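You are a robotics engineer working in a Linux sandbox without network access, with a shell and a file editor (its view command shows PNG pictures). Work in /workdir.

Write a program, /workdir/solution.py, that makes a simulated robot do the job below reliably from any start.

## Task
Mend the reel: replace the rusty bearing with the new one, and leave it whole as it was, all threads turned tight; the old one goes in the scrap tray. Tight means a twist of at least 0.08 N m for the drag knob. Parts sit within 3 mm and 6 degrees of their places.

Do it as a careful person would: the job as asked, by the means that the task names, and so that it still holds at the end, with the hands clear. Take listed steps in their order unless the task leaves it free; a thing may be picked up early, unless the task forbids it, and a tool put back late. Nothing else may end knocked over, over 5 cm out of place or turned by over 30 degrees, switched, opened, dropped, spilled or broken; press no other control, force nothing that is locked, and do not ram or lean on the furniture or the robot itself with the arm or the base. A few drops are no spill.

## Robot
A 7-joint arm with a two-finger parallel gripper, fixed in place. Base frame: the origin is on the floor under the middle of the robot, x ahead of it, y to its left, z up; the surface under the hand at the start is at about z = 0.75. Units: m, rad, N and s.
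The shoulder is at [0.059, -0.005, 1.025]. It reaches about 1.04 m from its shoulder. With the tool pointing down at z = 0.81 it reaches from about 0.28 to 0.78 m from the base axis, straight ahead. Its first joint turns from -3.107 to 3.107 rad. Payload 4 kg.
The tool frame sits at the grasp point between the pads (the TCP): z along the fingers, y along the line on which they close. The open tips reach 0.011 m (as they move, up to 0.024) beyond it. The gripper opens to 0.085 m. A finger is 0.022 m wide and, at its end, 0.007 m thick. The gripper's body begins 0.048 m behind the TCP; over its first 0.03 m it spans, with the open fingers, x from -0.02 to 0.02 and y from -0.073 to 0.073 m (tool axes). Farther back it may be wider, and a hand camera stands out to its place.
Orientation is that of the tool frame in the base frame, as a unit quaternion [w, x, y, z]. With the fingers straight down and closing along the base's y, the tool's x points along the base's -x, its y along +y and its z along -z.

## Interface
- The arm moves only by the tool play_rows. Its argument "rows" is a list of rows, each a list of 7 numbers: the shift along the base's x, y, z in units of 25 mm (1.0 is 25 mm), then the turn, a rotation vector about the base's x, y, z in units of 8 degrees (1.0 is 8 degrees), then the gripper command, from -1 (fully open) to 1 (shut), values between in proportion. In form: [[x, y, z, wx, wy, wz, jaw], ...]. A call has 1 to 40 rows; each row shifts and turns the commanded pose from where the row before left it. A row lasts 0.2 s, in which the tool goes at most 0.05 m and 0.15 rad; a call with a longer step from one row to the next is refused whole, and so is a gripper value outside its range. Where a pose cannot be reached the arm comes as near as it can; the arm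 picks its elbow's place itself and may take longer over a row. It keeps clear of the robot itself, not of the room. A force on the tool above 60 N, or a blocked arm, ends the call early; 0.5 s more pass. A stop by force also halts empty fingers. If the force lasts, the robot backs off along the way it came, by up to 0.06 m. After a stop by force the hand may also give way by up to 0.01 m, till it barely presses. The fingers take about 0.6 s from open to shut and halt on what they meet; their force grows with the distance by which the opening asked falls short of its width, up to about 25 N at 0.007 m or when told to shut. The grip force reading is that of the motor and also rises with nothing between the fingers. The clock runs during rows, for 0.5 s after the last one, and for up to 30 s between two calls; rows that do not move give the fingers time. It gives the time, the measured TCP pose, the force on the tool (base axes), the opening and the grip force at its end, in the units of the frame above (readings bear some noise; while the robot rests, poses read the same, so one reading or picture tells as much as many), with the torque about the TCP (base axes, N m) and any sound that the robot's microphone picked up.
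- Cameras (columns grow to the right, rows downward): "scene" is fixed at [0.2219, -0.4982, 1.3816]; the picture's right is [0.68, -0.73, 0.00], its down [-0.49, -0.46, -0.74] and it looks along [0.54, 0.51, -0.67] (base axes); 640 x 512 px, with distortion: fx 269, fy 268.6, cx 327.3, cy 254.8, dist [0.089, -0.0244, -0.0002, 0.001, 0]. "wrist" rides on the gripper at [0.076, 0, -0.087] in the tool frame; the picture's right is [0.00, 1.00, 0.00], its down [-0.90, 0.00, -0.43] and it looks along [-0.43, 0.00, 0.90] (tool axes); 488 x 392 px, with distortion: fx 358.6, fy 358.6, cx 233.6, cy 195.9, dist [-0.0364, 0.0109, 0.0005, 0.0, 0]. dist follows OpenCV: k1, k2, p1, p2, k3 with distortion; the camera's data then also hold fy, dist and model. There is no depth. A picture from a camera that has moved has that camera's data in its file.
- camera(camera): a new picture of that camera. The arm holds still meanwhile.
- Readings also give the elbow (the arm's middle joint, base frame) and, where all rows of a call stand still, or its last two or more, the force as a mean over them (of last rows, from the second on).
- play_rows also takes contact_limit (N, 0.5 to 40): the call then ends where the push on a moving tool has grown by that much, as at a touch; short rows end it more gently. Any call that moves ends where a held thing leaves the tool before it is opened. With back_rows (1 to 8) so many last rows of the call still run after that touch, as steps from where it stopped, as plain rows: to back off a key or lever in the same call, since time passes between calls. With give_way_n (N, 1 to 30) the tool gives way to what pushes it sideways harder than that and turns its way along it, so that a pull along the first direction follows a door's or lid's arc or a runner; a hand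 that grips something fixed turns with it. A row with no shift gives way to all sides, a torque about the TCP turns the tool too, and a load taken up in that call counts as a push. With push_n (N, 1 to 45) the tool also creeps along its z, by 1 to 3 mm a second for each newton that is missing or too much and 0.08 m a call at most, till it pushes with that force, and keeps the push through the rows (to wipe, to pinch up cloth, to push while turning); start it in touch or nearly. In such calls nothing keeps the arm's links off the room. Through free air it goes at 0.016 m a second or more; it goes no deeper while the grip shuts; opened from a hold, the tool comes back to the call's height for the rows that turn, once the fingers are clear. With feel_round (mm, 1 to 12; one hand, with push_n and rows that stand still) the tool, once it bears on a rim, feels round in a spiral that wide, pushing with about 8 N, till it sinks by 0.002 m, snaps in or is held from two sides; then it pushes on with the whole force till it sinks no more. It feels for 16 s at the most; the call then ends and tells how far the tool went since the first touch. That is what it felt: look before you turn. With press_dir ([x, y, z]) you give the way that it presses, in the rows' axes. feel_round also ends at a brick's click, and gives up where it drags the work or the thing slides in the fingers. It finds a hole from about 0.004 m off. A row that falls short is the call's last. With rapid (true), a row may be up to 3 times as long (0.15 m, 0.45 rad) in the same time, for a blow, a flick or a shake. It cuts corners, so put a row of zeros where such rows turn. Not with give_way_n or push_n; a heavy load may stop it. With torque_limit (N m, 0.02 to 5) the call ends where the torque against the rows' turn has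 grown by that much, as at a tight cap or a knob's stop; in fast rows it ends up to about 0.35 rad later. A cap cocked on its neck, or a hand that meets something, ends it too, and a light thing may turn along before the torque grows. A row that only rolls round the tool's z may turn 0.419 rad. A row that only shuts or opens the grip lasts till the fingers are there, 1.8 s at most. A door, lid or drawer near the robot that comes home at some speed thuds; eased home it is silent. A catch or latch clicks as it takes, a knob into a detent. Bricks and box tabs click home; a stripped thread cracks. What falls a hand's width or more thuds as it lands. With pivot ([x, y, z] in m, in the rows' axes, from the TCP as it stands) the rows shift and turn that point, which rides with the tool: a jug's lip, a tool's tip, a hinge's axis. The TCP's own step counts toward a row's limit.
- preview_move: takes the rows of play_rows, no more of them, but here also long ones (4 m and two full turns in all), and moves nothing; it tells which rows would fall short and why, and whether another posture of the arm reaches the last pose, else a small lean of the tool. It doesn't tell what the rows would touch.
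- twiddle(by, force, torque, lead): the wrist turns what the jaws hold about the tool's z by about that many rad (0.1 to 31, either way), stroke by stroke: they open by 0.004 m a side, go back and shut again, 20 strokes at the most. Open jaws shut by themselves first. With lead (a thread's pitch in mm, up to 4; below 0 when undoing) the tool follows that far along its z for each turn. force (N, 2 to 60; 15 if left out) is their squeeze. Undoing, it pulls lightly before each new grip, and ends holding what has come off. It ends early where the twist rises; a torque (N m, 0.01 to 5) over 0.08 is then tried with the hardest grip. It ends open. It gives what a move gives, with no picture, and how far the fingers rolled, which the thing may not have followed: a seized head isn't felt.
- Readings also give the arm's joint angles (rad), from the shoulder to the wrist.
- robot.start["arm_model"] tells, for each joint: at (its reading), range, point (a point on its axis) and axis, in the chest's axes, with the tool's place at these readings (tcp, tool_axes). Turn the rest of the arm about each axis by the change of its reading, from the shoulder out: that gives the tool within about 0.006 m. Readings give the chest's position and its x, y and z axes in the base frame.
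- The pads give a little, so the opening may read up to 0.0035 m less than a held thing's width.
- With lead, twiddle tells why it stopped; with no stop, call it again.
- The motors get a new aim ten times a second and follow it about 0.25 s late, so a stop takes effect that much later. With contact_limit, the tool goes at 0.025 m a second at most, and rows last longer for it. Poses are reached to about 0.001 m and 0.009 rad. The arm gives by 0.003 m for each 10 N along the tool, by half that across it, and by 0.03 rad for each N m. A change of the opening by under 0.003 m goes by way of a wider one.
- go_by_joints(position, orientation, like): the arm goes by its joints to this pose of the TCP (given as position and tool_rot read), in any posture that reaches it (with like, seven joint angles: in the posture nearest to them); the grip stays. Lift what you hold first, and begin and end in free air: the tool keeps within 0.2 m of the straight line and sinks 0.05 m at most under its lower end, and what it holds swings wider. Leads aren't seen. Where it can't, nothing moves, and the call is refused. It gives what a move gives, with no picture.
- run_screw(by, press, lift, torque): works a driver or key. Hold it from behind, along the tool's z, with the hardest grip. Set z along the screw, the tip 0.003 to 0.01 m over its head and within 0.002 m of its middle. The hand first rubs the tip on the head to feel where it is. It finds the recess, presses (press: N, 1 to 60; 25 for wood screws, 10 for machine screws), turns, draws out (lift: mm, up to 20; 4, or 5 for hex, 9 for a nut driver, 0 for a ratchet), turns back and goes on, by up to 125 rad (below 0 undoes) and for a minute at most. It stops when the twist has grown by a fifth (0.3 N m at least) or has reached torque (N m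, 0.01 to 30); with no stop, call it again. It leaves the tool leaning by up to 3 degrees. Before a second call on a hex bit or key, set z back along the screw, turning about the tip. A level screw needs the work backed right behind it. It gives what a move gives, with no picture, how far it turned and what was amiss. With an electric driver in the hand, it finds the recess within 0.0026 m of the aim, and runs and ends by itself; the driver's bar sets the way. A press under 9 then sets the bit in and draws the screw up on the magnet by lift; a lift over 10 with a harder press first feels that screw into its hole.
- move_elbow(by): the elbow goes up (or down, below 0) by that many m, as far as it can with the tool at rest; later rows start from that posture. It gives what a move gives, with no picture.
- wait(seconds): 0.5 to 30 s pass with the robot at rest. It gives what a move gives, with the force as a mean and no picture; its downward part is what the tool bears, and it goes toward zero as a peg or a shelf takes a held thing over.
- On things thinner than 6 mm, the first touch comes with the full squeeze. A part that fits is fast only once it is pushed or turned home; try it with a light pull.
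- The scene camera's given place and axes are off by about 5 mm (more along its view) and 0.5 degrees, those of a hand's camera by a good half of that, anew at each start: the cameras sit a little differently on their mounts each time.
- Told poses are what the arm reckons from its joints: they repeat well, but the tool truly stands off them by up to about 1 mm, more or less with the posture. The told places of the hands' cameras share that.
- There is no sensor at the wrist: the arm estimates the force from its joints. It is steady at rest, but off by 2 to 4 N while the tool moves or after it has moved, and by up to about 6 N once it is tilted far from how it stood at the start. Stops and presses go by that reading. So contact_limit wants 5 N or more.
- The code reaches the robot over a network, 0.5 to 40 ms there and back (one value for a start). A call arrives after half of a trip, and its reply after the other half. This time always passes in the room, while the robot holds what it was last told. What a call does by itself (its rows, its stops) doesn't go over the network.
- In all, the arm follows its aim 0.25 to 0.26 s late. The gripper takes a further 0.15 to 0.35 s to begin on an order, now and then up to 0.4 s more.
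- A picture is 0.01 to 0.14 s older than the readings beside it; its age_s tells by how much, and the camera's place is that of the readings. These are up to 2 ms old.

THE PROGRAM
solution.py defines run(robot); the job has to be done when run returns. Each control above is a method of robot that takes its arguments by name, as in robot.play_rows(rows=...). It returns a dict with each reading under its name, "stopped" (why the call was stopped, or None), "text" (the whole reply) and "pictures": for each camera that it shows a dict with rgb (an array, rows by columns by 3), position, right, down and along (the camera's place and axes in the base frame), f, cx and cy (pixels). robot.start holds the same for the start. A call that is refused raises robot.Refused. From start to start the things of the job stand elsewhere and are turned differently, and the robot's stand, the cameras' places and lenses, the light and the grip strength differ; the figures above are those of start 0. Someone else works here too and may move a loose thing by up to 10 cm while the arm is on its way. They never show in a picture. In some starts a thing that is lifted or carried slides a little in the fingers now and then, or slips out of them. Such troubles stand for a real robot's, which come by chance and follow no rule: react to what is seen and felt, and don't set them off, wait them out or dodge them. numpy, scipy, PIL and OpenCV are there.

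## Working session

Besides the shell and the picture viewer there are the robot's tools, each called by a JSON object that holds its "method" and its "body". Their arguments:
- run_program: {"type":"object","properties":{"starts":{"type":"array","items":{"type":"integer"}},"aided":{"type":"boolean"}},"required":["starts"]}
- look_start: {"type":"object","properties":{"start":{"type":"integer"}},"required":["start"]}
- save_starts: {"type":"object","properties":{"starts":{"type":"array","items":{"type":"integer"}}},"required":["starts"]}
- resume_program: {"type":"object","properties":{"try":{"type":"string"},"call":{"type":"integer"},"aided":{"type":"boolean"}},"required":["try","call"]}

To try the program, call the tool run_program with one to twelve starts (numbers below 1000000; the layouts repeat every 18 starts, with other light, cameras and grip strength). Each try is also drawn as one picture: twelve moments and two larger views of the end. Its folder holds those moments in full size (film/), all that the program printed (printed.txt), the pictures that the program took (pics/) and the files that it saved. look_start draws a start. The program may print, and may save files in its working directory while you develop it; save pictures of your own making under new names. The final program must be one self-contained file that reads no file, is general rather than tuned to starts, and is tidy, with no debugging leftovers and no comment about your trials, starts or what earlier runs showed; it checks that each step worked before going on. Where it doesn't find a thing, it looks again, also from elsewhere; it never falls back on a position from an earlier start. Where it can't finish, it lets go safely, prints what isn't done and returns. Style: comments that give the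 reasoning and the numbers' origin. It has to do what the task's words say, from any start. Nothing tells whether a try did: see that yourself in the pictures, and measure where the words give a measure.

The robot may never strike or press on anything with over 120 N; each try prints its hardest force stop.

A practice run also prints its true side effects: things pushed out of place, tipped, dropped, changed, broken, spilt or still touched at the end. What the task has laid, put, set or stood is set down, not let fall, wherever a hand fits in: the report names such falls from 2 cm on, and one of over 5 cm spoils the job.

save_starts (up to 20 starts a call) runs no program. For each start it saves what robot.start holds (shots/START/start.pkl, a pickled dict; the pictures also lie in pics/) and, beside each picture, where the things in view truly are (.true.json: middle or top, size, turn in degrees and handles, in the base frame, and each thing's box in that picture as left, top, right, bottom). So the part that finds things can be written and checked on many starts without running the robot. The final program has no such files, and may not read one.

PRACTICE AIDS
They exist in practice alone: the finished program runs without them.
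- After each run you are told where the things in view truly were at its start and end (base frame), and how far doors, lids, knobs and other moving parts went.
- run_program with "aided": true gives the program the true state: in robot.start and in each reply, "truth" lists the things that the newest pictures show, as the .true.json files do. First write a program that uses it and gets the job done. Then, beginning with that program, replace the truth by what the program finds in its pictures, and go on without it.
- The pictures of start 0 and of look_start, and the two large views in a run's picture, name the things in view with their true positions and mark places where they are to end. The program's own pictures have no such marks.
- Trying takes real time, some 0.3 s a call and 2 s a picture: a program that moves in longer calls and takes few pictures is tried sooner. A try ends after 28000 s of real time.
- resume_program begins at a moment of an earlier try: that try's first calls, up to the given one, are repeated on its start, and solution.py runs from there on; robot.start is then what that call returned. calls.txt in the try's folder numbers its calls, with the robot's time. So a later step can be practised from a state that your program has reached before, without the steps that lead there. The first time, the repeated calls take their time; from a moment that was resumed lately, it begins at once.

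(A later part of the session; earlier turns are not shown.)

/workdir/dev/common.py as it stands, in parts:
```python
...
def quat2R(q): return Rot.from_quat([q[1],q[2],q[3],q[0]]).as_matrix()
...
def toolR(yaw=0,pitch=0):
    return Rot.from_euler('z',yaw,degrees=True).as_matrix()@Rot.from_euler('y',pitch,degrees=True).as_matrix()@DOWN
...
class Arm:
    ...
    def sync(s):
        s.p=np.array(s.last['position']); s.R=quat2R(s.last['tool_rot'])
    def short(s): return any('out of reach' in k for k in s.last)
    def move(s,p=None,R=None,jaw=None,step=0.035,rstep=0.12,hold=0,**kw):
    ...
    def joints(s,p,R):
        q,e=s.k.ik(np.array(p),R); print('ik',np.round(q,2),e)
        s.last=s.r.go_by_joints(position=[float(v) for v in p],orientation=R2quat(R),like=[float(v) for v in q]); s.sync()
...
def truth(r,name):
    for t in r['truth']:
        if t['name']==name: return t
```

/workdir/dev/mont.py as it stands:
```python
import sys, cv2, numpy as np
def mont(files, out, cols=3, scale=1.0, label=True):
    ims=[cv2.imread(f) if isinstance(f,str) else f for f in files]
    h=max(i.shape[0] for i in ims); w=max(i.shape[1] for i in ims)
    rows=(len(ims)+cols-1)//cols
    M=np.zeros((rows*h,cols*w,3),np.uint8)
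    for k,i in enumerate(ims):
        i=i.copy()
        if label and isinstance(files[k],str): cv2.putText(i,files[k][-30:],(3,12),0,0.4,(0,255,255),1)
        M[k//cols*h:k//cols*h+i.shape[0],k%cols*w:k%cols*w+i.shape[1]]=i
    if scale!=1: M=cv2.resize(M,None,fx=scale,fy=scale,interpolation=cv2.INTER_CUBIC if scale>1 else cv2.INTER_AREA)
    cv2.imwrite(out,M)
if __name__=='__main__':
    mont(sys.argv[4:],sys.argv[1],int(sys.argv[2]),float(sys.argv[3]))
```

```bash
cd /workdir; head -8 runs/003_start0/printed.txt; ls runs/003_start0/pics/*.png; python3 dev/mont.py dev/m1.png 3 1.3 $(ls runs/003_start0/pics/*wrist.png | tail -n +2 | head -6); python3 - <<'EOF'
import cv2,glob,sys
sys.path.insert(0,'/workdir/dev')
from mont import mont
fs=sorted(glob.glob('/workdir/runs/003_start0/pics/*wrist.png'))[-4:]
mont([cv2.rotate(cv2.imread(f),cv2.ROTATE_180) for f in fs],'/workdir/dev/m2.png',2,1.8)
EOF
```

```text
ik [-0.34  0.57  0.42  0.93 -0.22  1.68 -2.47] 1.4605213241469643e-06
 | time_s: 15.1 | position: [0.5248, -0.27, 1.0996] | tool_rot: [-0.002, -0.001, 1.0, 0.001] | contact_force: [0.8, 0.3, -0.9] | wrist_torque: [-0.06, 0.15, 0.05] | opening: 0.0851 | finger_force: 0.0 | joint angles: [-0.321, 0.579, 0.454, 0.925, -0.243, 1.686, -2.459]
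 | time_s: 17.0 | position: [0.5807, -0.2694, 1.0773] | tool_rot: [-0.085, 0.0, 0.996, -0.003] | contact_force: [-0.4, -0.2, -0.2] | wrist_torque: [-0.08, 0.01, -0.01] | opening: 0.0851 | finger_force: 0.1 | joint angles: [-0.422, 0.918, 0.105, 0.319, 0.002, 2.053, -2.648] | out of reach, approached as far as the arm can: row 3 (row 3: joint 6 at its end (1 is at the shoulder); short by 0.032 m and 0.087 rad) | joints allow a turn about the tool's z of: [0.349, -5.76]
 | time_s: 18.6 | position: [0.6328, -0.2696, 0.9845] | tool_rot: [0.002, -0.001, 1.0, 0.001] | contact_force: [-1.0, -0.5, -0.7] | wrist_torque: [0.05, -0.13, -0.09] | opening: 0.0851 | finger_force: 0.2 | joint angles: [-0.419, 0.857, 0.075, 0.733, -0.059, 1.552, -2.672] | joints allow a turn about the tool's z of: [0.524, -6.109]
 | time_s: 20.1 | position: [0.6416, -0.2702, 0.9821] | tool_rot: [-0.077, -0.001, 0.997, 0.002] | contact_force: [0.9, -0.9, -0.9] | wrist_torque: [0.09, 0.15, -0.11] | opening: 0.0851 | finger_force: 0.1 | joint angles: [-0.403, 1.148, 0.112, 0.127, -0.042, 2.007, -2.7] | out of reach, approached as far as the arm can: row 2 (row 2: joint 6 at its end (1 is at the shoulder); short by 0.003 m and 0.052 rad) | joints allow a turn about the tool's z of: [0.349, -5.76]
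 | time_s: 24.0 | position: [0.5563, -0.2704, 0.9511] | tool_rot: [0.34, 0.004, 0.94, -0.003] | contact_force: [-1.7, -0.4, 0.2] | wrist_torque: [0.04, -0.23, 0.16] | opening: 0.0851 | finger_force: 0.1 | joint angles: [-1.018, 0.464, -0.387, 1.901, -0.806, 0.361, -1.733] | joints allow a turn about the tool's z of: [1.571, -6.283]
 | time_s: 29.6 | position: [0.5962, -0.2219, 0.9939] | tool_rot: [0.182, 0.502, 0.826, -0.182] | contact_force: [0.5, -0.1, -1.6] | wrist_torque: [-0.26, -0.18, 0.17] | opening: 0.0851 | finger_force: 0.0 | joint angles: [0.346, 1.524, 2.377, 1.457, -1.506, 1.864, -3.061] | out of reach, approached as far as the arm can: row 11 (row 11: joint 7 at its end (1 is at the shoulder); short by 0.005 m and 0.035 rad) | joints allow a turn about the tool's z of: [0.0, -6.109]
 | time_s: 34.9 | position: [0.5233, -0.5889, 1.0477] | tool_rot: [0.255, -0.002, 0.967, 0.002] | contact_force: [-0.3, -0.4, -0.2] | wrist_torque: [0.15, -0.07, 0.17] | opening: 0.0851 | finger_force: 0.1 | joint angles: [-0.967, 1.066, 0.949, 0.3, -1.335, 1.686, -2.021] | joints allow a turn about the tool's z of: [1.047, -5.061]
runs/003_start0/pics/000_scene.png
runs/003_start0/pics/000_wrist.png
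runs/003_start0/pics/004_wrist.png
runs/003_start0/pics/006_wrist.png
runs/003_start0/pics/008_wrist.png
runs/003_start0/pics/012_wrist.png
runs/003_start0/pics/016_wrist.png
runs/003_start0/pics/020_wrist.png
runs/003_start0/pics/022_wrist.png
runs/003_start0/pics/024_wrist.png
runs/003_start0/pics/026_wrist.png
```

View /workdir/dev/m1.png

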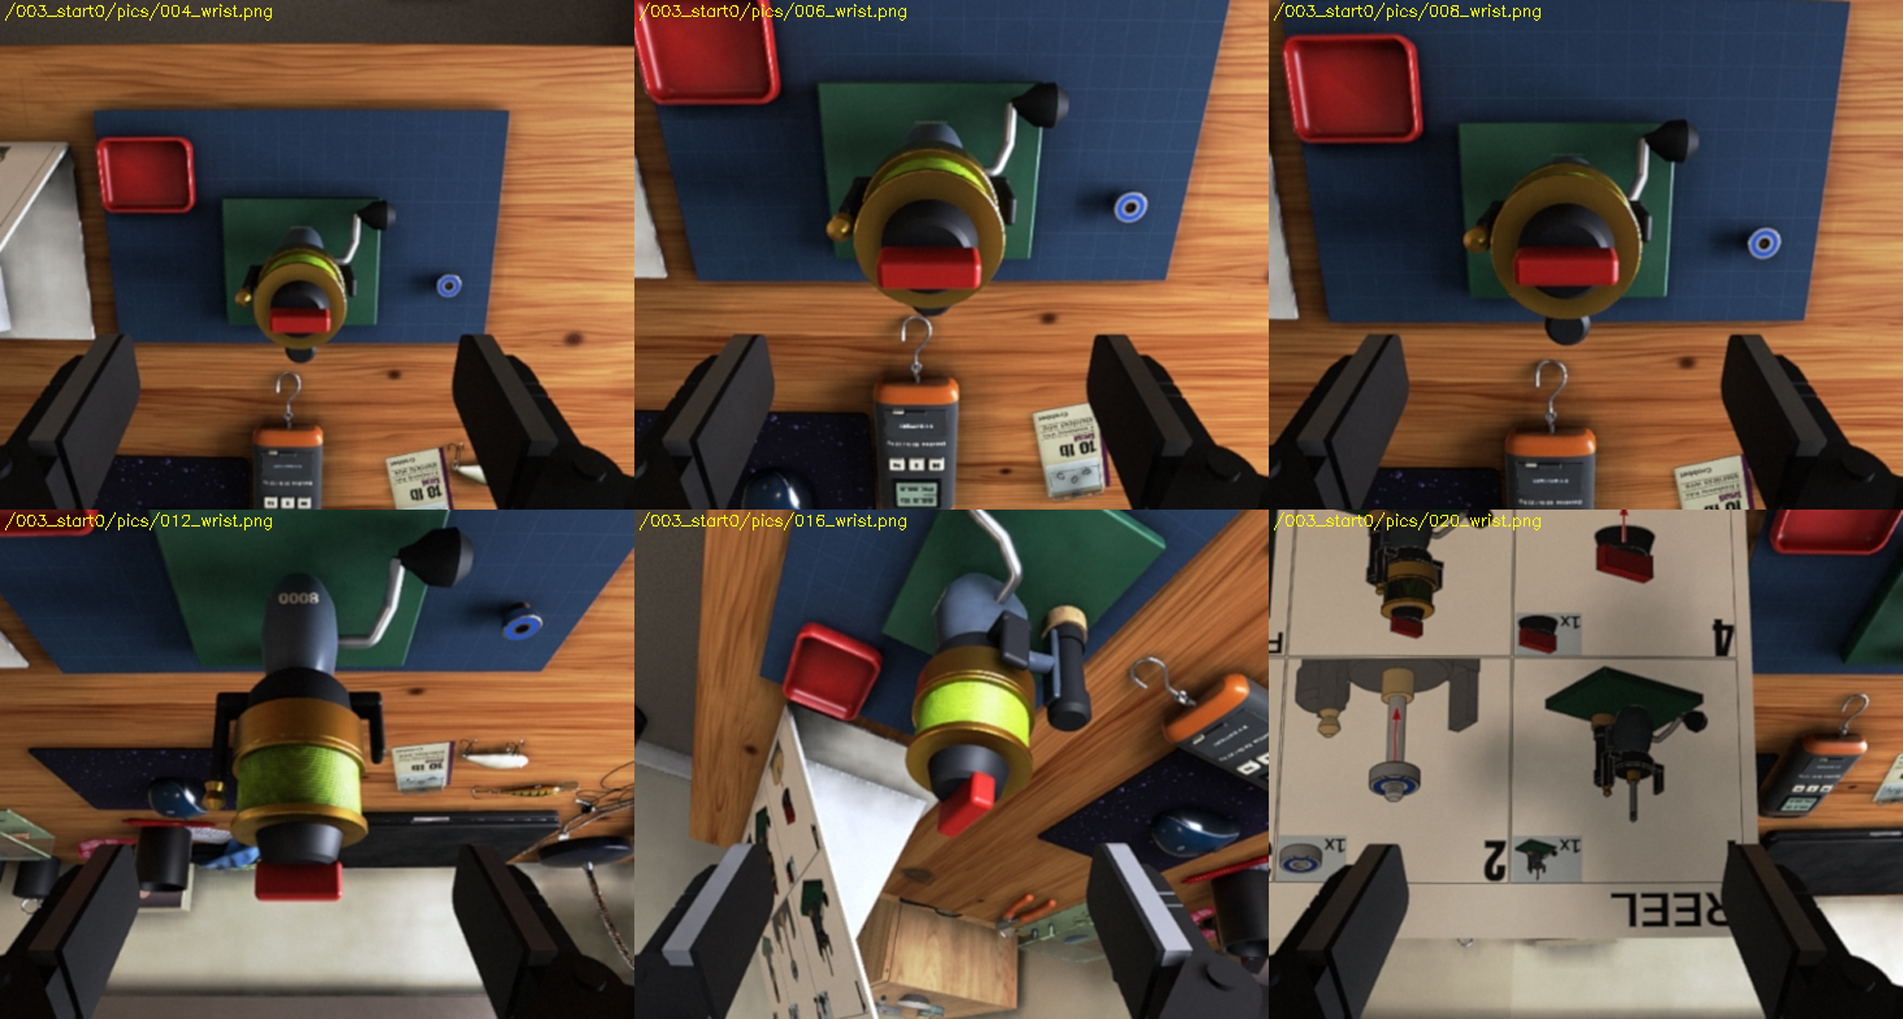

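View /workdir/dev/m2.png

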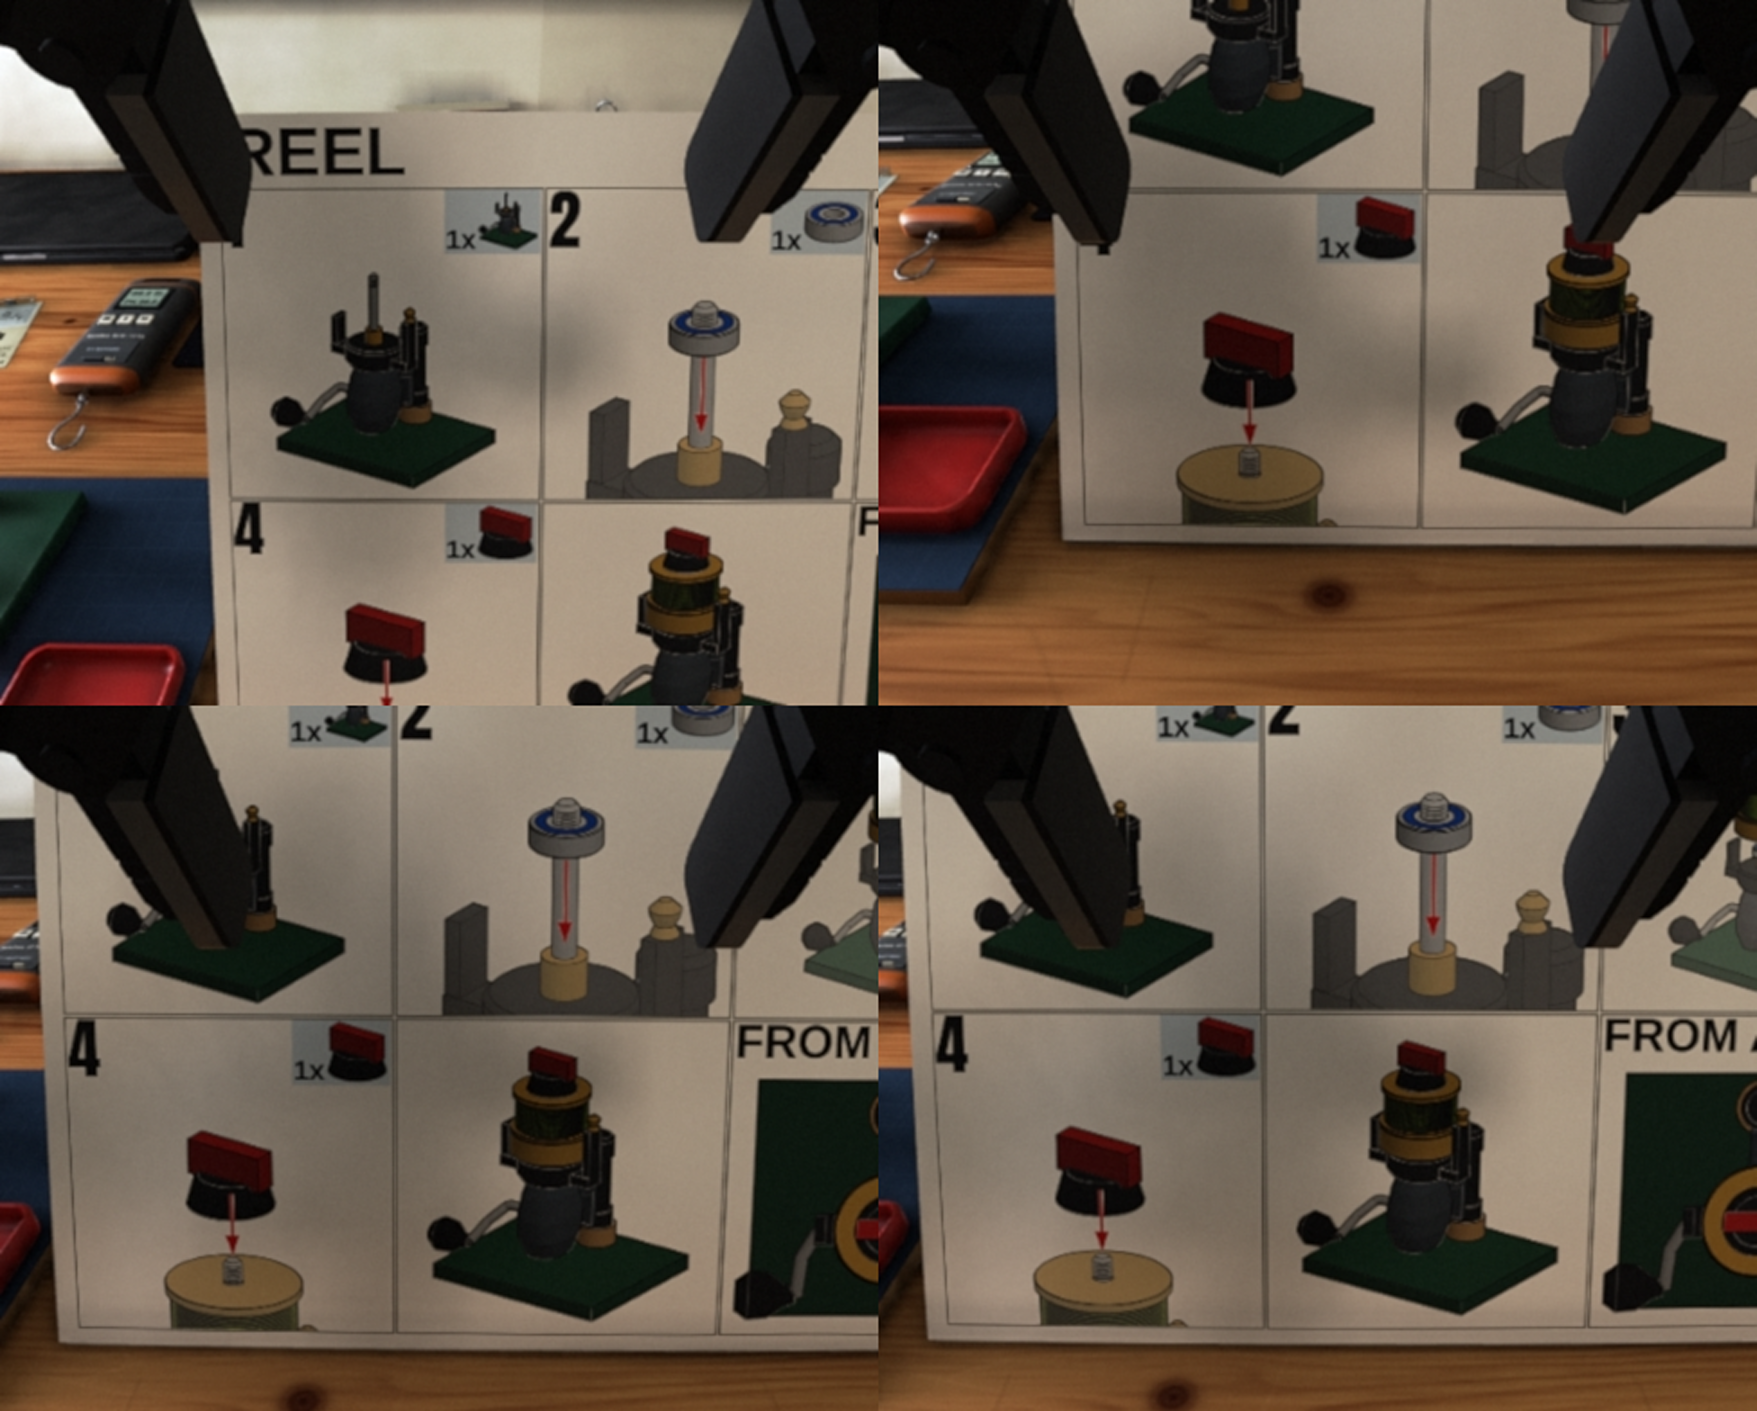

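```bash
cd /workdir; cat > dev/vis.py <<'EOF'
import json, cv2, numpy as np, glob
def load(f):
    d=json.load(open(f.replace('.png','.json'))); d={k:(np.array(v) if isinstance(v,list) else v) for k,v in d.items()}
    d['rgb']=cv2.imread(f)[:,:,::-1].copy(); return d
def K(p): return np.array([[p['f'],0,p['cx']],[0,p['fy'],p['cy']],[0,0,1.]])
def Rc(p): return np.array([p['right'],p['down'],p['along']])
def proj(p,X):
    X=(np.atleast_2d(X)-p['position'])@Rc(p).T
    return cv2.projectPoints(X.astype(float),np.zeros(3),np.zeros(3),K(p),np.array(p['dist'],float))[0][:,0]
def ray(p,uv):
    n=cv2.undistortPoints(np.array(uv,float).reshape(-1,1,2),K(p),np.array(p['dist'],float))[:,0]
    return np.c_[n,np.ones(len(n))]@Rc(p)
def back(p,uv,z):
    d=ray(p,uv); return p['position']+d*((z-p['position'][2])/d[:,2])[:,None]
def circ(c,r,z,n=72):
    t=np.linspace(0,2*np.pi,n); return np.c_[c[0]+r*np.cos(t),c[1]+r*np.sin(t),np.full(n,z)]
def crop(p,center,half=70,s=5,curves=(),gain=1.0):
    u,v=proj(p,center)[0].astype(int) if len(center)==3 else center
    M=np.array([[s,0,-(u-half)*s],[0,s,-(v-half)*s]],float)
    im=cv2.warpAffine(p['rgb'][:,:,::-1],M,(2*half*s,2*half*s),flags=cv2.INTER_CUBIC)
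    if gain!=1: im=np.clip(255*(im/255.)**(1/gain),0,255).astype(np.uint8)
    for c in curves:
        q=proj(p,c)@M[:,:2].T+M[:,2]
        cv2.polylines(im,[np.round(q*16).astype(np.int32)],False,(255,255,0),1,cv2.LINE_AA,4)
    return im
def side(p,c,zlo,zhi,half=0.05,res=0.00015,gain=1.0):
    """the picture mapped onto the upright plane through c that faces the camera"""
    d=np.array(c[:2])-p['position'][:2]; d/=np.linalg.norm(d); e=np.array([d[1],-d[0]])
    s=np.arange(-half,half,res); z=np.arange(zhi,zlo,-res); S,Z=np.meshgrid(s,z)
    uv=proj(p,np.c_[c[0]+S.ravel()*e[0],c[1]+S.ravel()*e[1],Z.ravel()]).reshape(*S.shape,2).astype(np.float32)
    im=cv2.remap(p['rgb'][:,:,::-1],uv[...,0],uv[...,1],cv2.INTER_CUBIC)
    im=np.clip(255*(im/255.)**(1/gain),0,255).astype(np.uint8)
    for zz in np.arange(np.ceil(zlo*100)/100,zhi,0.01):
        y=int((zhi-zz)/res); cv2.line(im,(0,y),(30,y),(0,255,255),1); cv2.putText(im,'%.2f'%zz,(32,y+4),0,0.4,(0,255,255),1)
    for ss in np.arange(-half,half,0.01):
        x=int((ss+half)/res); cv2.line(im,(x,0),(x,15),(0,255,255),1)
    return im
EOF
python3 - <<'EOF'
import sys; sys.path.insert(0,'/workdir/dev')
from vis import *; from mont import mont
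c=np.array([0.625,-0.27])
def wing(z,a=0.018,b=0.006): return np.array([[c[0]+i*b,c[1]+j*a,z] for i,j in ((1,1),(1,-1),(-1,-1),(-1,1),(1,1))])
cur=[circ(c,0.029,0.914),circ(c,0.017,0.914),wing(0.94),circ(c,0.029,0.866)]
ims=[crop(load(f'/workdir/runs/003_start0/pics/{n}_wrist.png'),[*c,0.905],100,4,cur,1.5) for n in ('006','012')]
mont(ims,'/workdir/dev/m1.png',2)
EOF
```

```text
(no output)
```

View /workdir/dev/m1.png

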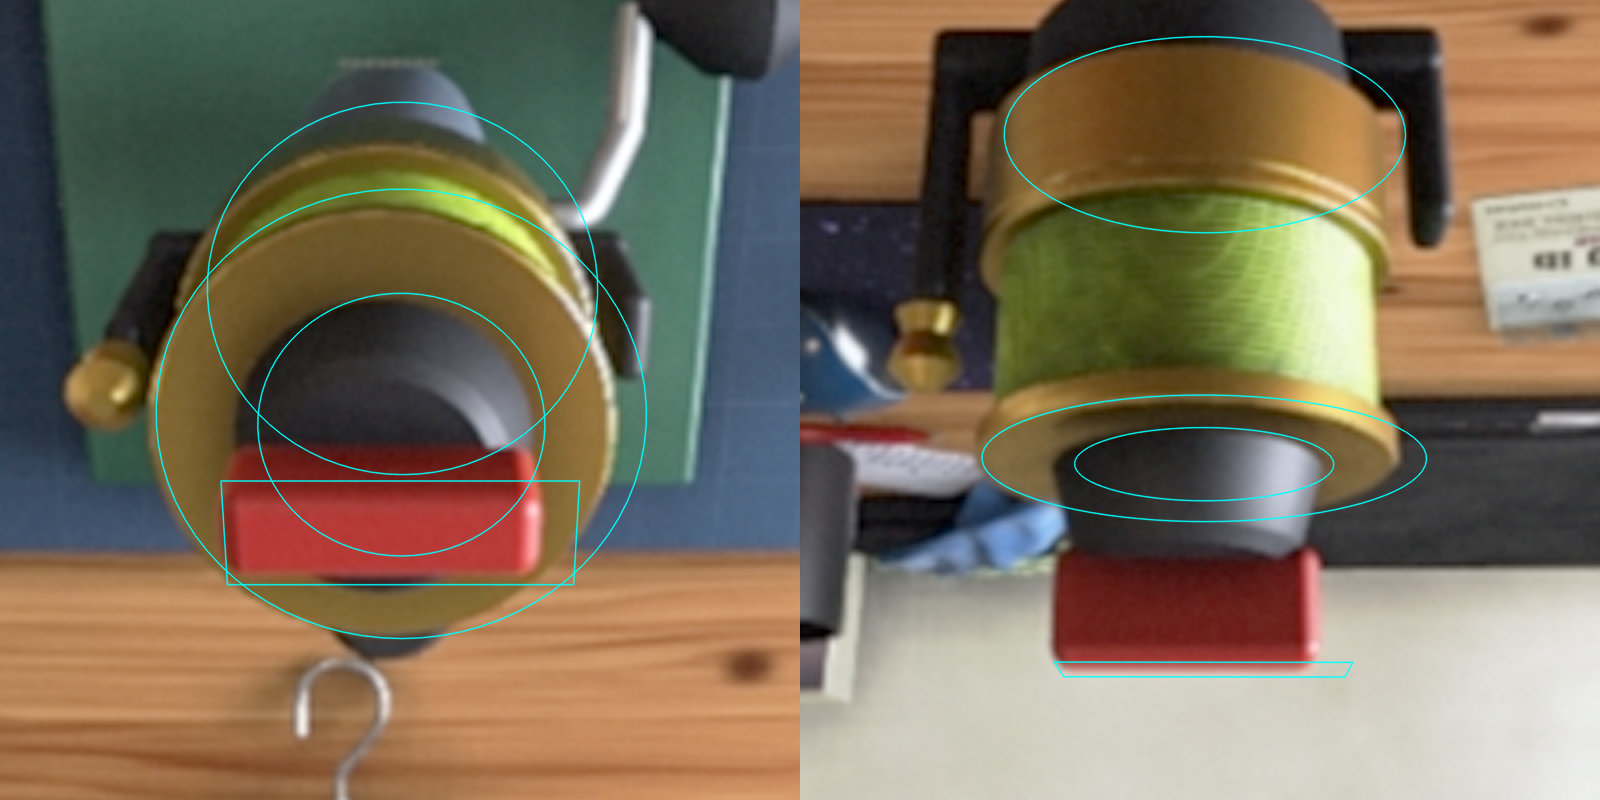

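```bash
cd /workdir; cat >> dev/common.py <<'EOF'
def J(w): return float(np.clip(1-2*w/0.085,-1,1))
def brief(a,tag=''):
    l=a.last; R=quat2R(l['tool_rot'])
    extra=[x for x in l['text'].split('\n') if not x.startswith(('chest','elbow','time_s','position','tool_rot','contact_f','wrist_t','opening','finger_f','joint'))]
    print(f"{tag:10s} t={l['time_s']} p={l['position']} yaw={np.degrees(np.arctan2(-R[1,0],-R[0,0])):.1f} F={l['contact_force']} T={l['wrist_torque']} o={l['opening']} g={l['finger_force']}",*extra)
def roll(a,deg,dz=0,per=0.3,**kw):
    n=int(np.ceil(abs(np.radians(deg))/per))
    a.last=a.r.play_rows(rows=[[0,0,dz/n/0.025,0,0,deg/n/8,a.jaw]]*n,**kw)
    a.p=a.p+[0,0,dz]; a.R=Rot.from_euler('z',deg,degrees=True).as_matrix()@a.R
    if a.last['stopped'] or a.short(): a.sync()
def grip(a,jaw):
    a.jaw=jaw; a.last=a.r.play_rows(rows=[[0,0,0,0,0,0,jaw]])
def tell(a,*names):
    r=a.r.camera(camera='wrist')
    for t in r['truth']:
        if t['name'] in names and 'centre' in t: print('     ',t['name'],t['centre'],t['yaw'],t['tilt'],t['foot_top_z'],t['size'])
    return r
EOF
cat dev/common.py > solution.py; cat >> solution.py <<'EOF'
def run(robot):
    a=Arm(robot)
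    k=np.array(truth(robot.start,'drag knob')['centre'])
    a.joints([k[0]-0.05,k[1],1.05],toolR(90,0)); brief(a)
    a.move([k[0],k[1],0.98],toolR(90),J(0.045)); brief(a); tell(a,'drag knob')
    a.move([k[0],k[1],0.9535],toolR(90),step=0.01); brief(a); tell(a,'drag knob')
    z=0.9535
    for i in range(10):
        grip(a,1); brief(a,'grip')
        if i==0:
            tell(a,'drag knob')
            for j in range(3): roll(a,10); brief(a,'roll')
            roll(a,150,0.0005)
        else: roll(a,180,0.0005)
        z+=0.0005
        brief(a,'rolled'); tell(a,'drag knob','reel spool')
        a.move(a.p+[0,0,0.002],hold=2); brief(a,'pull'); tell(a,'drag knob')
        a.move(a.p-[0,0,0.002]);
        grip(a,J(0.045)); roll(a,-180); brief(a,'back')
        a.sync(); a.move([k[0],k[1],z],toolR(90))
EOF
```

```text
(no output)
```

{"method": "run_program", "body": {"starts": [0], "aided": true}}

```text
start 0: the program ran to its end; ended at 141 s after 99 calls; force stops 0; side effects: none; picture: runs/004_start0/film.png
truly, at the start (base frame, m): new bearing middle [0.66, -0.135, 0.771], turned -90.0 degrees; reel spool middle [0.625, -0.27, 0.89], turned -90.0 degrees; drag knob middle [0.625, -0.27, 0.927], turned -90.0 degrees; scrap tray top [0.56, -0.405, 0.764], turned -90.0 degrees
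truly, at the end (base frame, m): new bearing middle [0.66, -0.135, 0.771], turned -90.0 degrees; reel spool middle [0.625, -0.27, 0.89], turned -90.0 degrees; drag knob middle [0.625, -0.27, 0.932], turned -90.0 degrees; scrap tray top [0.56, -0.405, 0.764], turned -90.0 degrees; fishing reel middle [0.639, -0.267, 0.842], turned -90.0 degrees; reel work board middle [0.615, -0.27, 0.761], turned -90.0 degrees; scrap tray middle [0.56, -0.405, 0.768], turned -90.0 degrees; scale hook middle [0.781, -0.283, 0.757], turned to -0.1 degrees (shut -100.0, open 100.0); scale ring middle [0.807, -0.284, 0.764], turned to 15.1 degrees (shut -100.0, open 100.0); load stem middle [0.818, -0.284, 0.764], slid to -0.0 (shut -0.001, open 0.006); battery lid middle [0.85, -0.285, 0.778], turned to -0.0 degrees (shut 0.0, open 120.0); fish scale middle [0.905, -0.285, 0.764], turned -91.0 degrees; treble hook middle [0.859, -0.103, 0.757], turned -179.0 degrees; treble hook middle [0.862, -0.053, 0.758], turned -167.0 degrees; shad lure middle [0.884, -0.069, 0.757], turned -99.0 degrees; small link pack middle [0.917, -0.135, 0.754], turned -77.0 degrees
truly, parts that move: scale hook turns from -100 (shut) to 100 (open) degrees: -0.1 at the start, -0.1 to -0.1 on the way, -0.1 at the end; battery lid turns from 0 (shut) to 120 (open) degrees: -0 at the start, -0 to -0 on the way, -0 at the end; link pack lid turns from 0 (shut) to 170 (open) degrees: -0 at the start, -0 to -0 on the way, -0 at the end; scale ring turns from -100 (shut) to 100 (open) degrees: 15.1 at the start, 15.1 to 15.1 on the way, 15.1 at the end; load stem slides from -1 (shut) to 6 (open) mm: -0 at the start, -0 to -0 on the way, -0 at the end; battery lid catch turns from 0 (shut) to 30 (open) degrees: -0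 at the start, -0 to -0 on the way, -0 at the end
 drag knob [0.625, -0.27, 0.931] 90.0 0 [0.918, 0.944] [0.036, 0.034, 0.026]
back       t=103.3 p=[0.6247, -0.2705, 0.9563] yaw=89.8 F=[0.1, -1.6, -1.1] T=[0.08, 0.1, 0.05] o=0.0451 g=0.0
grip       t=106.0 p=[0.625, -0.2699, 0.9573] yaw=90.3 F=[-0.5, 0.0, -1.6] T=[-0.14, -0.04, 0.05] o=0.0099 g=25.1 mean force: [-0.58, 0.0, -1.48]
rolled     t=109.3 p=[0.6248, -0.2703, 0.9572] yaw=-89.7 F=[-2.6, -0.2, -0.3] T=[-0.03, -0.01, 0.0] o=0.0099 g=24.3
      reel spool [0.625, -0.27, 0.89] -90.0 0 [0.866, 0.914] [0.058, 0.058, 0.048]
      drag knob [0.625, -0.27, 0.931] -90.0 0 [0.918, 0.944] [0.036, 0.034, 0.026]
pull       t=110.5 p=[0.6248, -0.2703, 0.9572] yaw=-89.8 F=[-0.9, 0.0, -5.2] T=[-0.05, -0.08, 0.02] o=0.0099 g=24.9 mean force: [-1.08, 0.02, -4.12]
      drag knob [0.625, -0.27, 0.931] -90.0 0 [0.918, 0.944] [0.036, 0.034, 0.026]
back       t=115.9 p=[0.6249, -0.2697, 0.9575] yaw=89.8 F=[-0.3, 0.6, 0.0] T=[-0.08, -0.01, -0.05] o=0.0449 g=0.0
grip       t=118.5 p=[0.6253, -0.2705, 0.9568] yaw=90.1 F=[-2.1, -0.2, 0.6] T=[-0.14, -0.14, -0.01] o=0.0099 g=24.8 mean force: [-1.08, 0.18, 0.53]
rolled     t=121.9 p=[0.6249, -0.2697, 0.9568] yaw=-89.5 F=[0.4, -0.5, -1.0] T=[0.09, 0.02, 0.01] o=0.0099 g=24.0
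      reel spool [0.625, -0.27, 0.89] -90.0 0 [0.866, 0.914] [0.058, 0.058, 0.048]
      drag knob [0.625, -0.27, 0.932] 90.0 0 [0.919, 0.945] [0.036, 0.034, 0.026]
pull       t=123.1 p=[0.6249, -0.2697, 0.9569] yaw=-89.6 F=[0.0, -0.2, -5.7] T=[-0.01, -0.01, 0.06] o=0.0099 g=24.6 mean force: [0.35, -0.2, -4.65]
      drag knob [0.625, -0.27, 0.932] 90.0 0 [0.919, 0.945] [0.036, 0.034, 0.026]
back       t=128.5 p=[0.6255, -0.2699, 0.9581] yaw=90.3 F=[0.4, 0.0, -0.7] T=[-0.03, 0.04, 0.08] o=0.0451 g=0.1
grip       t=130.4 p=[0.6252, -0.2703, 0.9573] yaw=89.8 F=[2.3, 0.0, -1.2] T=[-0.13, 0.04, -0.03] o=0.0099 g=24.7 mean force: [1.16, 0.04, -0.49]
rolled     t=133.6 p=[0.6247, -0.2702, 0.9572] yaw=-89.8 F=[-0.3, 0.9, -0.6] T=[-0.18, 0.03, -0.01] o=0.0099 g=24.9
      reel spool [0.625, -0.27, 0.89] -90.0 0 [0.866, 0.914] [0.058, 0.058, 0.048]
      drag knob [0.625, -0.27, 0.932] -90.0 0 [0.919, 0.945] [0.036, 0.034, 0.026]
pull       t=134.8 p=[0.6247, -0.2702, 0.9572] yaw=-90.0 F=[-0.2, 0.7, -6.0] T=[-0.11, 0.01, 0.03] o=0.0099 g=25.1 mean force: [0.06, 0.64, -5.1]
      drag knob [0.625, -0.27, 0.932] -90.0 0 [0.919, 0.945] [0.036, 0.034, 0.026]
back       t=140.1 p=[0.6245, -0.2696, 0.9567] yaw=89.6 F=[0.8, 1.1, -0.9] T=[-0.14, 0.07, 0.03] o=0.0451 g=0.1
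```

```bash
cd /workdir; d=$(ls -d runs/* | tail -1); echo $d; cat $d/printed.txt | cut -c1-220 | head -70
```

```text
runs/004_start0
ik [-0.35  0.69  0.34  0.86 -0.22  1.61 -0.97] 1.1895089241617657e-06
           t=10.8 p=[0.5752, -0.2696, 1.0499] yaw=90.2 F=[0.2, -0.5, -0.7] T=[0.0, 0.01, -0.01] o=0.0851 g=0.0
           t=12.0 p=[0.6249, -0.2698, 0.9805] yaw=90.1 F=[-1.3, 0.0, 1.2] T=[-0.05, -0.24, -0.1] o=0.0451 g=0.1
      drag knob [0.625, -0.27, 0.927] -90.0 0 [0.914, 0.94] [0.036, 0.034, 0.026]
           t=13.2 p=[0.6247, -0.2701, 0.9536] yaw=90.1 F=[-0.7, 0.0, 0.3] T=[-0.06, -0.08, 0.08] o=0.0451 g=0.1
      drag knob [0.625, -0.27, 0.927] -90.0 0 [0.914, 0.94] [0.036, 0.034, 0.026]
grip       t=15.1 p=[0.6251, -0.2703, 0.9536] yaw=90.1 F=[1.4, -0.7, -0.6] T=[-0.01, -0.05, 0.03] o=0.0099 g=24.8 mean force: [0.47, -0.49, -0.41]
      drag knob [0.625, -0.27, 0.927] -90.0 0 [0.914, 0.94] [0.036, 0.034, 0.026]
roll       t=15.9 p=[0.6251, -0.2703, 0.9536] yaw=99.7 F=[0.0, -0.7, -1.2] T=[0.09, -0.07, -0.05] o=0.0099 g=24.8
roll       t=16.6 p=[0.6251, -0.2703, 0.9536] yaw=109.8 F=[-0.3, 0.8, -1.1] T=[-0.12, -0.06, -0.07] o=0.0099 g=24.5
roll       t=17.4 p=[0.6251, -0.2703, 0.9536] yaw=119.7 F=[0.4, 0.5, -1.5] T=[-0.03, 0.04, -0.08] o=0.0099 g=24.6
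rolled     t=20.4 p=[0.6249, -0.2705, 0.9536] yaw=-90.1 F=[0.0, 0.7, -3.1] T=[-0.09, 0.01, -0.07] o=0.0099 g=25.1
      reel spool [0.625, -0.27, 0.89] -90.0 0 [0.866, 0.914] [0.058, 0.058, 0.048]
      drag knob [0.625, -0.27, 0.928] 90.0 0 [0.915, 0.941] [0.036, 0.034, 0.026]
pull       t=21.6 p=[0.6249, -0.2705, 0.9536] yaw=-90.1 F=[-0.2, 1.1, -8.0] T=[-0.18, -0.01, -0.08] o=0.0099 g=24.6 mean force: [0.1, 1.11, -7.03]
      drag knob [0.625, -0.27, 0.928] 90.0 0 [0.915, 0.941] [0.036, 0.034, 0.026]
back       t=26.7 p=[0.6254, -0.2699, 0.9544] yaw=89.8 F=[0.1, 0.6, -1.0] T=[-0.15, -0.01, -0.03] o=0.0451 g=0.0
grip       t=29.3 p=[0.6252, -0.2703, 0.954] yaw=90.1 F=[2.4, 1.5, -0.5] T=[-0.29, 0.07, -0.01] o=0.0099 g=24.7 mean force: [1.19, 1.1, -0.47]
rolled     t=32.5 p=[0.6248, -0.2702, 0.9539] yaw=-90.0 F=[1.1, 0.0, -0.7] T=[-0.05, 0.12, 0.03] o=0.0099 g=24.8
      reel spool [0.625, -0.27, 0.89] -90.0 0 [0.866, 0.914] [0.058, 0.058, 0.048]
      drag knob [0.625, -0.27, 0.928] -90.0 0 [0.915, 0.941] [0.036, 0.034, 0.026]
pull       t=33.7 p=[0.6248, -0.2702, 0.9539] yaw=-90.0 F=[1.0, 0.0, -6.5] T=[-0.01, 0.11, 0.01] o=0.0099 g=24.5 mean force: [1.18, 0.02, -5.59]
      drag knob [0.625, -0.27, 0.928] -90.0 0 [0.915, 0.941] [0.036, 0.034, 0.026]
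back       t=40.6 p=[0.6247, -0.2706, 0.9544] yaw=89.7 F=[-1.8, 1.0, -0.6] T=[-0.23, -0.37, -0.05] o=0.0449 g=0.0
grip       t=42.5 p=[0.6251, -0.2702, 0.9544] yaw=90.4 F=[1.3, -0.4, -1.0] T=[-0.04, -0.22, 0.0] o=0.0099 g=24.8 mean force: [0.58, 0.05, -1.05]
rolled     t=45.8 p=[0.6247, -0.2707, 0.9543] yaw=-89.4 F=[1.6, -2.4, -1.4] T=[0.18, 0.03, 0.02] o=0.0099 g=24.5
      reel spool [0.625, -0.27, 0.89] -90.0 0 [0.866, 0.914] [0.058, 0.058, 0.048]
      drag knob [0.625, -0.27, 0.929] 90.0 0 [0.916, 0.942] [0.036, 0.034, 0.026]
pull       t=47.0 p=[0.6247, -0.2707, 0.9543] yaw=-89.4 F=[1.6, -2.8, -4.2] T=[0.11, -0.08, 0.02] o=0.0099 g=24.8 mean force: [1.58, -2.73, -4.12]
      drag knob [0.625, -0.27, 0.929] 90.0 0 [0.916, 0.942] [0.036, 0.034, 0.026]
back       t=52.4 p=[0.6253, -0.2698, 0.9542] yaw=90.4 F=[-1.0, -0.8, -1.1] T=[0.1, -0.14, -0.08] o=0.0451 g=0.1
grip       t=54.5 p=[0.625, -0.2702, 0.9547] yaw=89.8 F=[0.1, -1.4, -0.3] T=[0.14, -0.12, -0.02] o=0.0099 g=25.3 mean force: [-0.07, -0.9, -0.41]
rolled     t=57.7 p=[0.6246, -0.27, 0.9546] yaw=-89.9 F=[0.7, -0.5, -1.1] T=[-0.08, 0.03, 0.0] o=0.0099 g=24.6
      reel spool [0.625, -0.27, 0.89] -90.0 0 [0.866, 0.914] [0.058, 0.058, 0.048]
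      drag knob [0.625, -0.27, 0.929] -90.0 0 [0.916, 0.942] [0.036, 0.034, 0.026]
pull       t=58.9 p=[0.6247, -0.27, 0.9547] yaw=-90.0 F=[0.3, -0.8, -5.8] T=[0.03, 0.03, -0.04] o=0.0099 g=24.7 mean force: [0.49, -1.06, -5.1]
      drag knob [0.625, -0.27, 0.929] -90.0 0 [0.916, 0.942] [0.036, 0.034, 0.026]
back       t=65.7 p=[0.6249, -0.27, 0.9558] yaw=89.7 F=[-1.1, 0.1, -0.1] T=[-0.07, -0.18, -0.03] o=0.0451 g=0.0
grip       t=68.3 p=[0.625, -0.2701, 0.955] yaw=90.5 F=[0.7, 0.6, 0.5] T=[-0.12, -0.1, -0.04] o=0.0099 g=24.6 mean force: [0.35, 0.16, 0.28]
rolled     t=71.6 p=[0.6247, -0.2705, 0.9549] yaw=-89.6 F=[-0.1, -0.5, -0.6] T=[0.06, -0.06, -0.06] o=0.0099 g=24.7
      reel spool [0.625, -0.27, 0.89] -90.0 0 [0.866, 0.914] [0.058, 0.058, 0.048]
      drag knob [0.625, -0.27, 0.93] 90.0 0 [0.917, 0.943] [0.036, 0.034, 0.026]
pull       t=72.8 p=[0.6247, -0.2705, 0.9549] yaw=-89.7 F=[0.0, 0.2, -5.3] T=[-0.01, -0.03, -0.04] o=0.0099 g=24.7 mean force: [0.26, 0.01, -4.26]
      drag knob [0.625, -0.27, 0.93] 90.0 0 [0.917, 0.943] [0.036, 0.034, 0.026]
back       t=78.0 p=[0.6245, -0.2696, 0.9551] yaw=89.8 F=[-0.3, 0.2, 0.1] T=[-0.08, -0.01, -0.02] o=0.0451 g=0.1
grip       t=81.3 p=[0.6251, -0.2707, 0.9569] yaw=90.5 F=[-1.0, -2.6, -1.7] T=[0.19, -0.05, -0.11] o=0.0099 g=24.9 mean force: [-0.17, -1.37, -1.27]
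rolled     t=84.5 p=[0.6246, -0.2697, 0.9569] yaw=-89.4 F=[-2.1, 2.0, -0.9] T=[0.13, -0.15, -0.07] o=0.0099 g=24.5
      reel spool [0.625, -0.27, 0.89] -90.0 0 [0.866, 0.914] [0.058, 0.058, 0.048]
      drag knob [0.625, -0.27, 0.93] -89.0 0 [0.917, 0.943] [0.036, 0.034, 0.026]
pull       t=85.7 p=[0.6247, -0.2697, 0.9569] yaw=-89.4 F=[-1.3, 1.9, -3.7] T=[0.14, -0.1, -0.08] o=0.0099 g=24.8 mean force: [-1.51, 1.69, -3.59]
      drag knob [0.625, -0.27, 0.93] -89.0 0 [0.917, 0.943] [0.036, 0.034, 0.026]
back       t=91.7 p=[0.6253, -0.2704, 0.9556] yaw=90.5 F=[0.5, 0.2, -0.4] T=[0.03, 0.07, -0.07] o=0.0451 g=0.1
grip       t=93.6 p=[0.6252, -0.2702, 0.9565] yaw=89.9 F=[0.2, -0.3, -1.1] T=[0.03, 0.23, -0.07] o=0.0099 g=24.4 mean force: [0.64, -0.9, -0.92]
rolled     t=96.8 p=[0.6246, -0.2702, 0.9564] yaw=-89.8 F=[1.0, -0.2, -0.1] T=[0.11, 0.06, 0.01] o=0.0099 g=24.9
      reel spool [0.625, -0.27, 0.89] -90.0 0 [0.866, 0.914] [0.058, 0.058, 0.048]
      drag knob [0.625, -0.27, 0.931] 90.0 0 [0.918, 0.944] [0.036, 0.034, 0.026]
pull       t=98.0 p=[0.6246, -0.2702, 0.9564] yaw=-90.1 F=[0.5, -0.8, -5.5] T=[0.13, -0.01, -0.02] o=0.0099 g=25.1 mean force: [0.86, -0.93, -4.69]
      drag knob [0.625, -0.27, 0.931] 90.0 0 [0.918, 0.944] [0.036, 0.034, 0.026]
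back       t=103.3 p=[0.6247, -0.2705, 0.9563] yaw=89.8 F=[0.1, -1.6, -1.1] T=[0.08, 0.1, 0.05] o=0.0451 g=0.0
grip       t=106.0 p=[0.625, -0.2699, 0.9573] yaw=90.3 F=[-0.5, 0.0, -1.6] T=[-0.14, -0.04, 0.05] o=0.0099 g=25.1 mean force: [-0.58, 0.0, -1.48]
rolled     t=109.3 p=[0.6248, -0.2703, 0.9572] yaw=-89.7 F=[-2.6, -0.2, -0.3] T=[-0.03, -0.01, 0.0] o=0.0099 g=24.3
      reel spool [0.625, -0.27, 0.89] -90.0 0 [0.866, 0.914] [0.058, 0.058, 0.048]
      drag knob [0.625, -0.27, 0.931] -90.0 0 [0.918, 0.944] [0.036, 0.034, 0.026]
pull       t=110.5 p=[0.6248, -0.2703, 0.9572] yaw=-89.8 F=[-0.9, 0.0, -5.2] T=[-0.05, -0.08, 0.02] o=0.0099 g=24.9 mean force: [-1.08, 0.02, -4.12]
      drag knob [0.625, -0.27, 0.931] -90.0 0 [0.918, 0.944] [0.036, 0.034, 0.026]
back       t=115.9 p=[0.6249, -0.2697, 0.9575] yaw=89.8 F=[-0.3, 0.6, 0.0] T=[-0.08, -0.01, -0.05] o=0.0449 g=0.0
grip       t=118.5 p=[0.6253, -0.2705, 0.9568] yaw=90.1 F=[-2.1, -0.2, 0.6] T=[-0.14, -0.14, -0.01] o=0.0099 g=24.8 mean force: [-1.08, 0.18, 0.53]
rolled     t=121.9 p=[0.6249, -0.2697, 0.9568] yaw=-89.5 F=[0.4, -0.5, -1.0] T=[0.09, 0.02, 0.01] o=0.0099 g=24.0
      reel spool [0.625, -0.27, 0.89] -90.0 0 [0.866, 0.914] [0.058, 0.058, 0.048]
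      drag knob [0.625, -0.27, 0.932] 90.0 0 [0.919, 0.945] [0.036, 0.034, 0.026]
```

```bash
cd /workdir; tail -2 runs/004_start0/calls.txt; cat dev/common.py > solution.py; cat >> solution.py <<'EOF'
def run(robot):
    a=Arm(robot)
    k=np.array([0.625,-0.27,0.927])
    z=0.9585
    for i in range(12):
        a.sync(); a.jaw=J(0.045); a.move([k[0],k[1],z],toolR(90))
        grip(a,1); brief(a,'grip')
        z0=a.last['position'][2]
        roll(a,180,0.0005)
        z+=0.0005
        brief(a,'rolled')
        a.move(a.p+[0,0,0.003],hold=2); brief(a,'pull'); tell(a,'drag knob')
        if a.last['position'][2]>z0+0.002: break
        a.move(a.p-[0,0,0.003]);
        grip(a,J(0.045)); roll(a,-180)
    a.move(a.p+[0,0,0.02],step=0.005); brief(a,'up'); tell(a,'drag knob')
    a.move([k[0]-0.08,k[1]+0.03,0.99],toolR(90)); brief(a,'over'); tell(a,'drag knob')
EOF
```

```text
98 140.1 s play_rows
99 140.9 s play_rows
```

{"method": "resume_program", "body": {"try": "runs/004_start0", "call": 99, "aided": true}}

```text
start 0: the program ran to its end; ended at 168 s after 17 calls; force stops 0; side effects: reel knob is still touched; picture: runs/005_start0/film.png
truly, at the start (base frame, m): new bearing middle [0.66, -0.135, 0.771], turned -90.0 degrees; reel spool middle [0.625, -0.27, 0.89], turned -90.0 degrees; drag knob middle [0.625, -0.27, 0.927], turned -90.0 degrees; scrap tray top [0.56, -0.405, 0.764], turned -90.0 degrees
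truly, at the end (base frame, m): new bearing middle [0.66, -0.135, 0.771], turned -90.0 degrees; reel spool middle [0.625, -0.27, 0.89], turned -90.0 degrees; drag knob middle [0.544, -0.24, 0.96], turned 90.0 degrees; scrap tray top [0.56, -0.405, 0.764], turned -90.0 degrees; fishing reel middle [0.639, -0.266, 0.842], turned -90.0 degrees; reel work board middle [0.615, -0.27, 0.761], turned -90.0 degrees; scrap tray middle [0.56, -0.405, 0.768], turned -90.0 degrees; scale hook middle [0.781, -0.283, 0.757], turned to -0.1 degrees (shut -100.0, open 100.0); battery lid middle [0.85, -0.285, 0.778], turned to -0.0 degrees (shut 0.0, open 120.0); fish scale middle [0.905, -0.285, 0.764], turned -91.0 degrees; shad lure middle [0.884, -0.069, 0.757], turned -99.0 degrees
truly, parts that move: scale hook turns from -100 (shut) to 100 (open) degrees: -0.1 at the start, -0.1 to -0.1 on the way, -0.1 at the end; battery lid turns from 0 (shut) to 120 (open) degrees: -0 at the start, -0 to -0 on the way, -0 at the end; link pack lid turns from 0 (shut) to 170 (open) degrees: -0 at the start, -0 to -0 on the way, -0 at the end; scale ring turns from -100 (shut) to 100 (open) degrees: 15.1 at the start, 15.1 to 15.1 on the way, 15.1 at the end; load stem slides from -1 (shut) to 6 (open) mm: -0 at the start, -0 to -0 on the way, -0 at the end; battery lid catch turns from 0 (shut) to 30 (open) degrees: -0 at the start, -0 to -0 on the way, -0 at the end
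grip       t=143.7 p=[0.6249, -0.2695, 0.9591] yaw=89.9 F=[2.5, 0.8, -0.3] T=[0.02, 0.06, -0.14] o=0.0099 g=25.0 mean force: [1.69, 0.2, -0.27]
rolled     t=146.9 p=[0.6248, -0.2708, 0.9591] yaw=-90.0 F=[-0.6, -2.0, -0.8] T=[-0.35, 0.05, 0.02] o=0.0099 g=25.0
pull       t=148.0 p=[0.6249, -0.2707, 0.9592] yaw=-90.0 F=[0.1, -3.6, -4.8] T=[0.0, -0.1, -0.01] o=0.0099 g=24.7 mean force: [0.21, -3.04, -4.62]
      drag knob [0.625, -0.27, 0.933] 90.0 0 [0.92, 0.946] [0.036, 0.034, 0.026]
grip       t=155.7 p=[0.6252, -0.27, 0.958] yaw=90.2 F=[-0.3, -1.3, -0.2] T=[0.19, 0.05, -0.08] o=0.0099 g=24.7 mean force: [-0.09, -1.43, -0.22]
rolled     t=159.1 p=[0.625, -0.2704, 0.9582] yaw=-89.8 F=[-1.7, -2.9, 0.0] T=[-0.15, -0.18, -0.07] o=0.0099 g=24.7
pull       t=160.3 p=[0.6253, -0.2698, 0.9616] yaw=-89.8 F=[0.2, 0.8, -0.9] T=[-0.21, -0.02, -0.1] o=0.0099 g=24.7 mean force: [-0.59, 0.5, -0.86]
      drag knob [0.625, -0.269, 0.937] -90.0 0 [0.924, 0.95] [0.036, 0.034, 0.026]
up         t=161.9 p=[0.6249, -0.2697, 0.9815] yaw=-89.8 F=[-0.3, 0.4, -1.4] T=[-0.08, -0.09, -0.05] o=0.0099 g=24.2
      drag knob [0.625, -0.269, 0.957] -90.0 0 [0.943, 0.97] [0.036, 0.034, 0.026]
over       t=167.9 p=[0.544, -0.2393, 0.99] yaw=90.3 F=[-0.4, 0.2, -0.4] T=[0.01, -0.07, -0.05] o=0.0099 g=24.7
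      drag knob [0.544, -0.24, 0.96] 90.0 0 [0.947, 0.973] [0.036, 0.034, 0.026]
```

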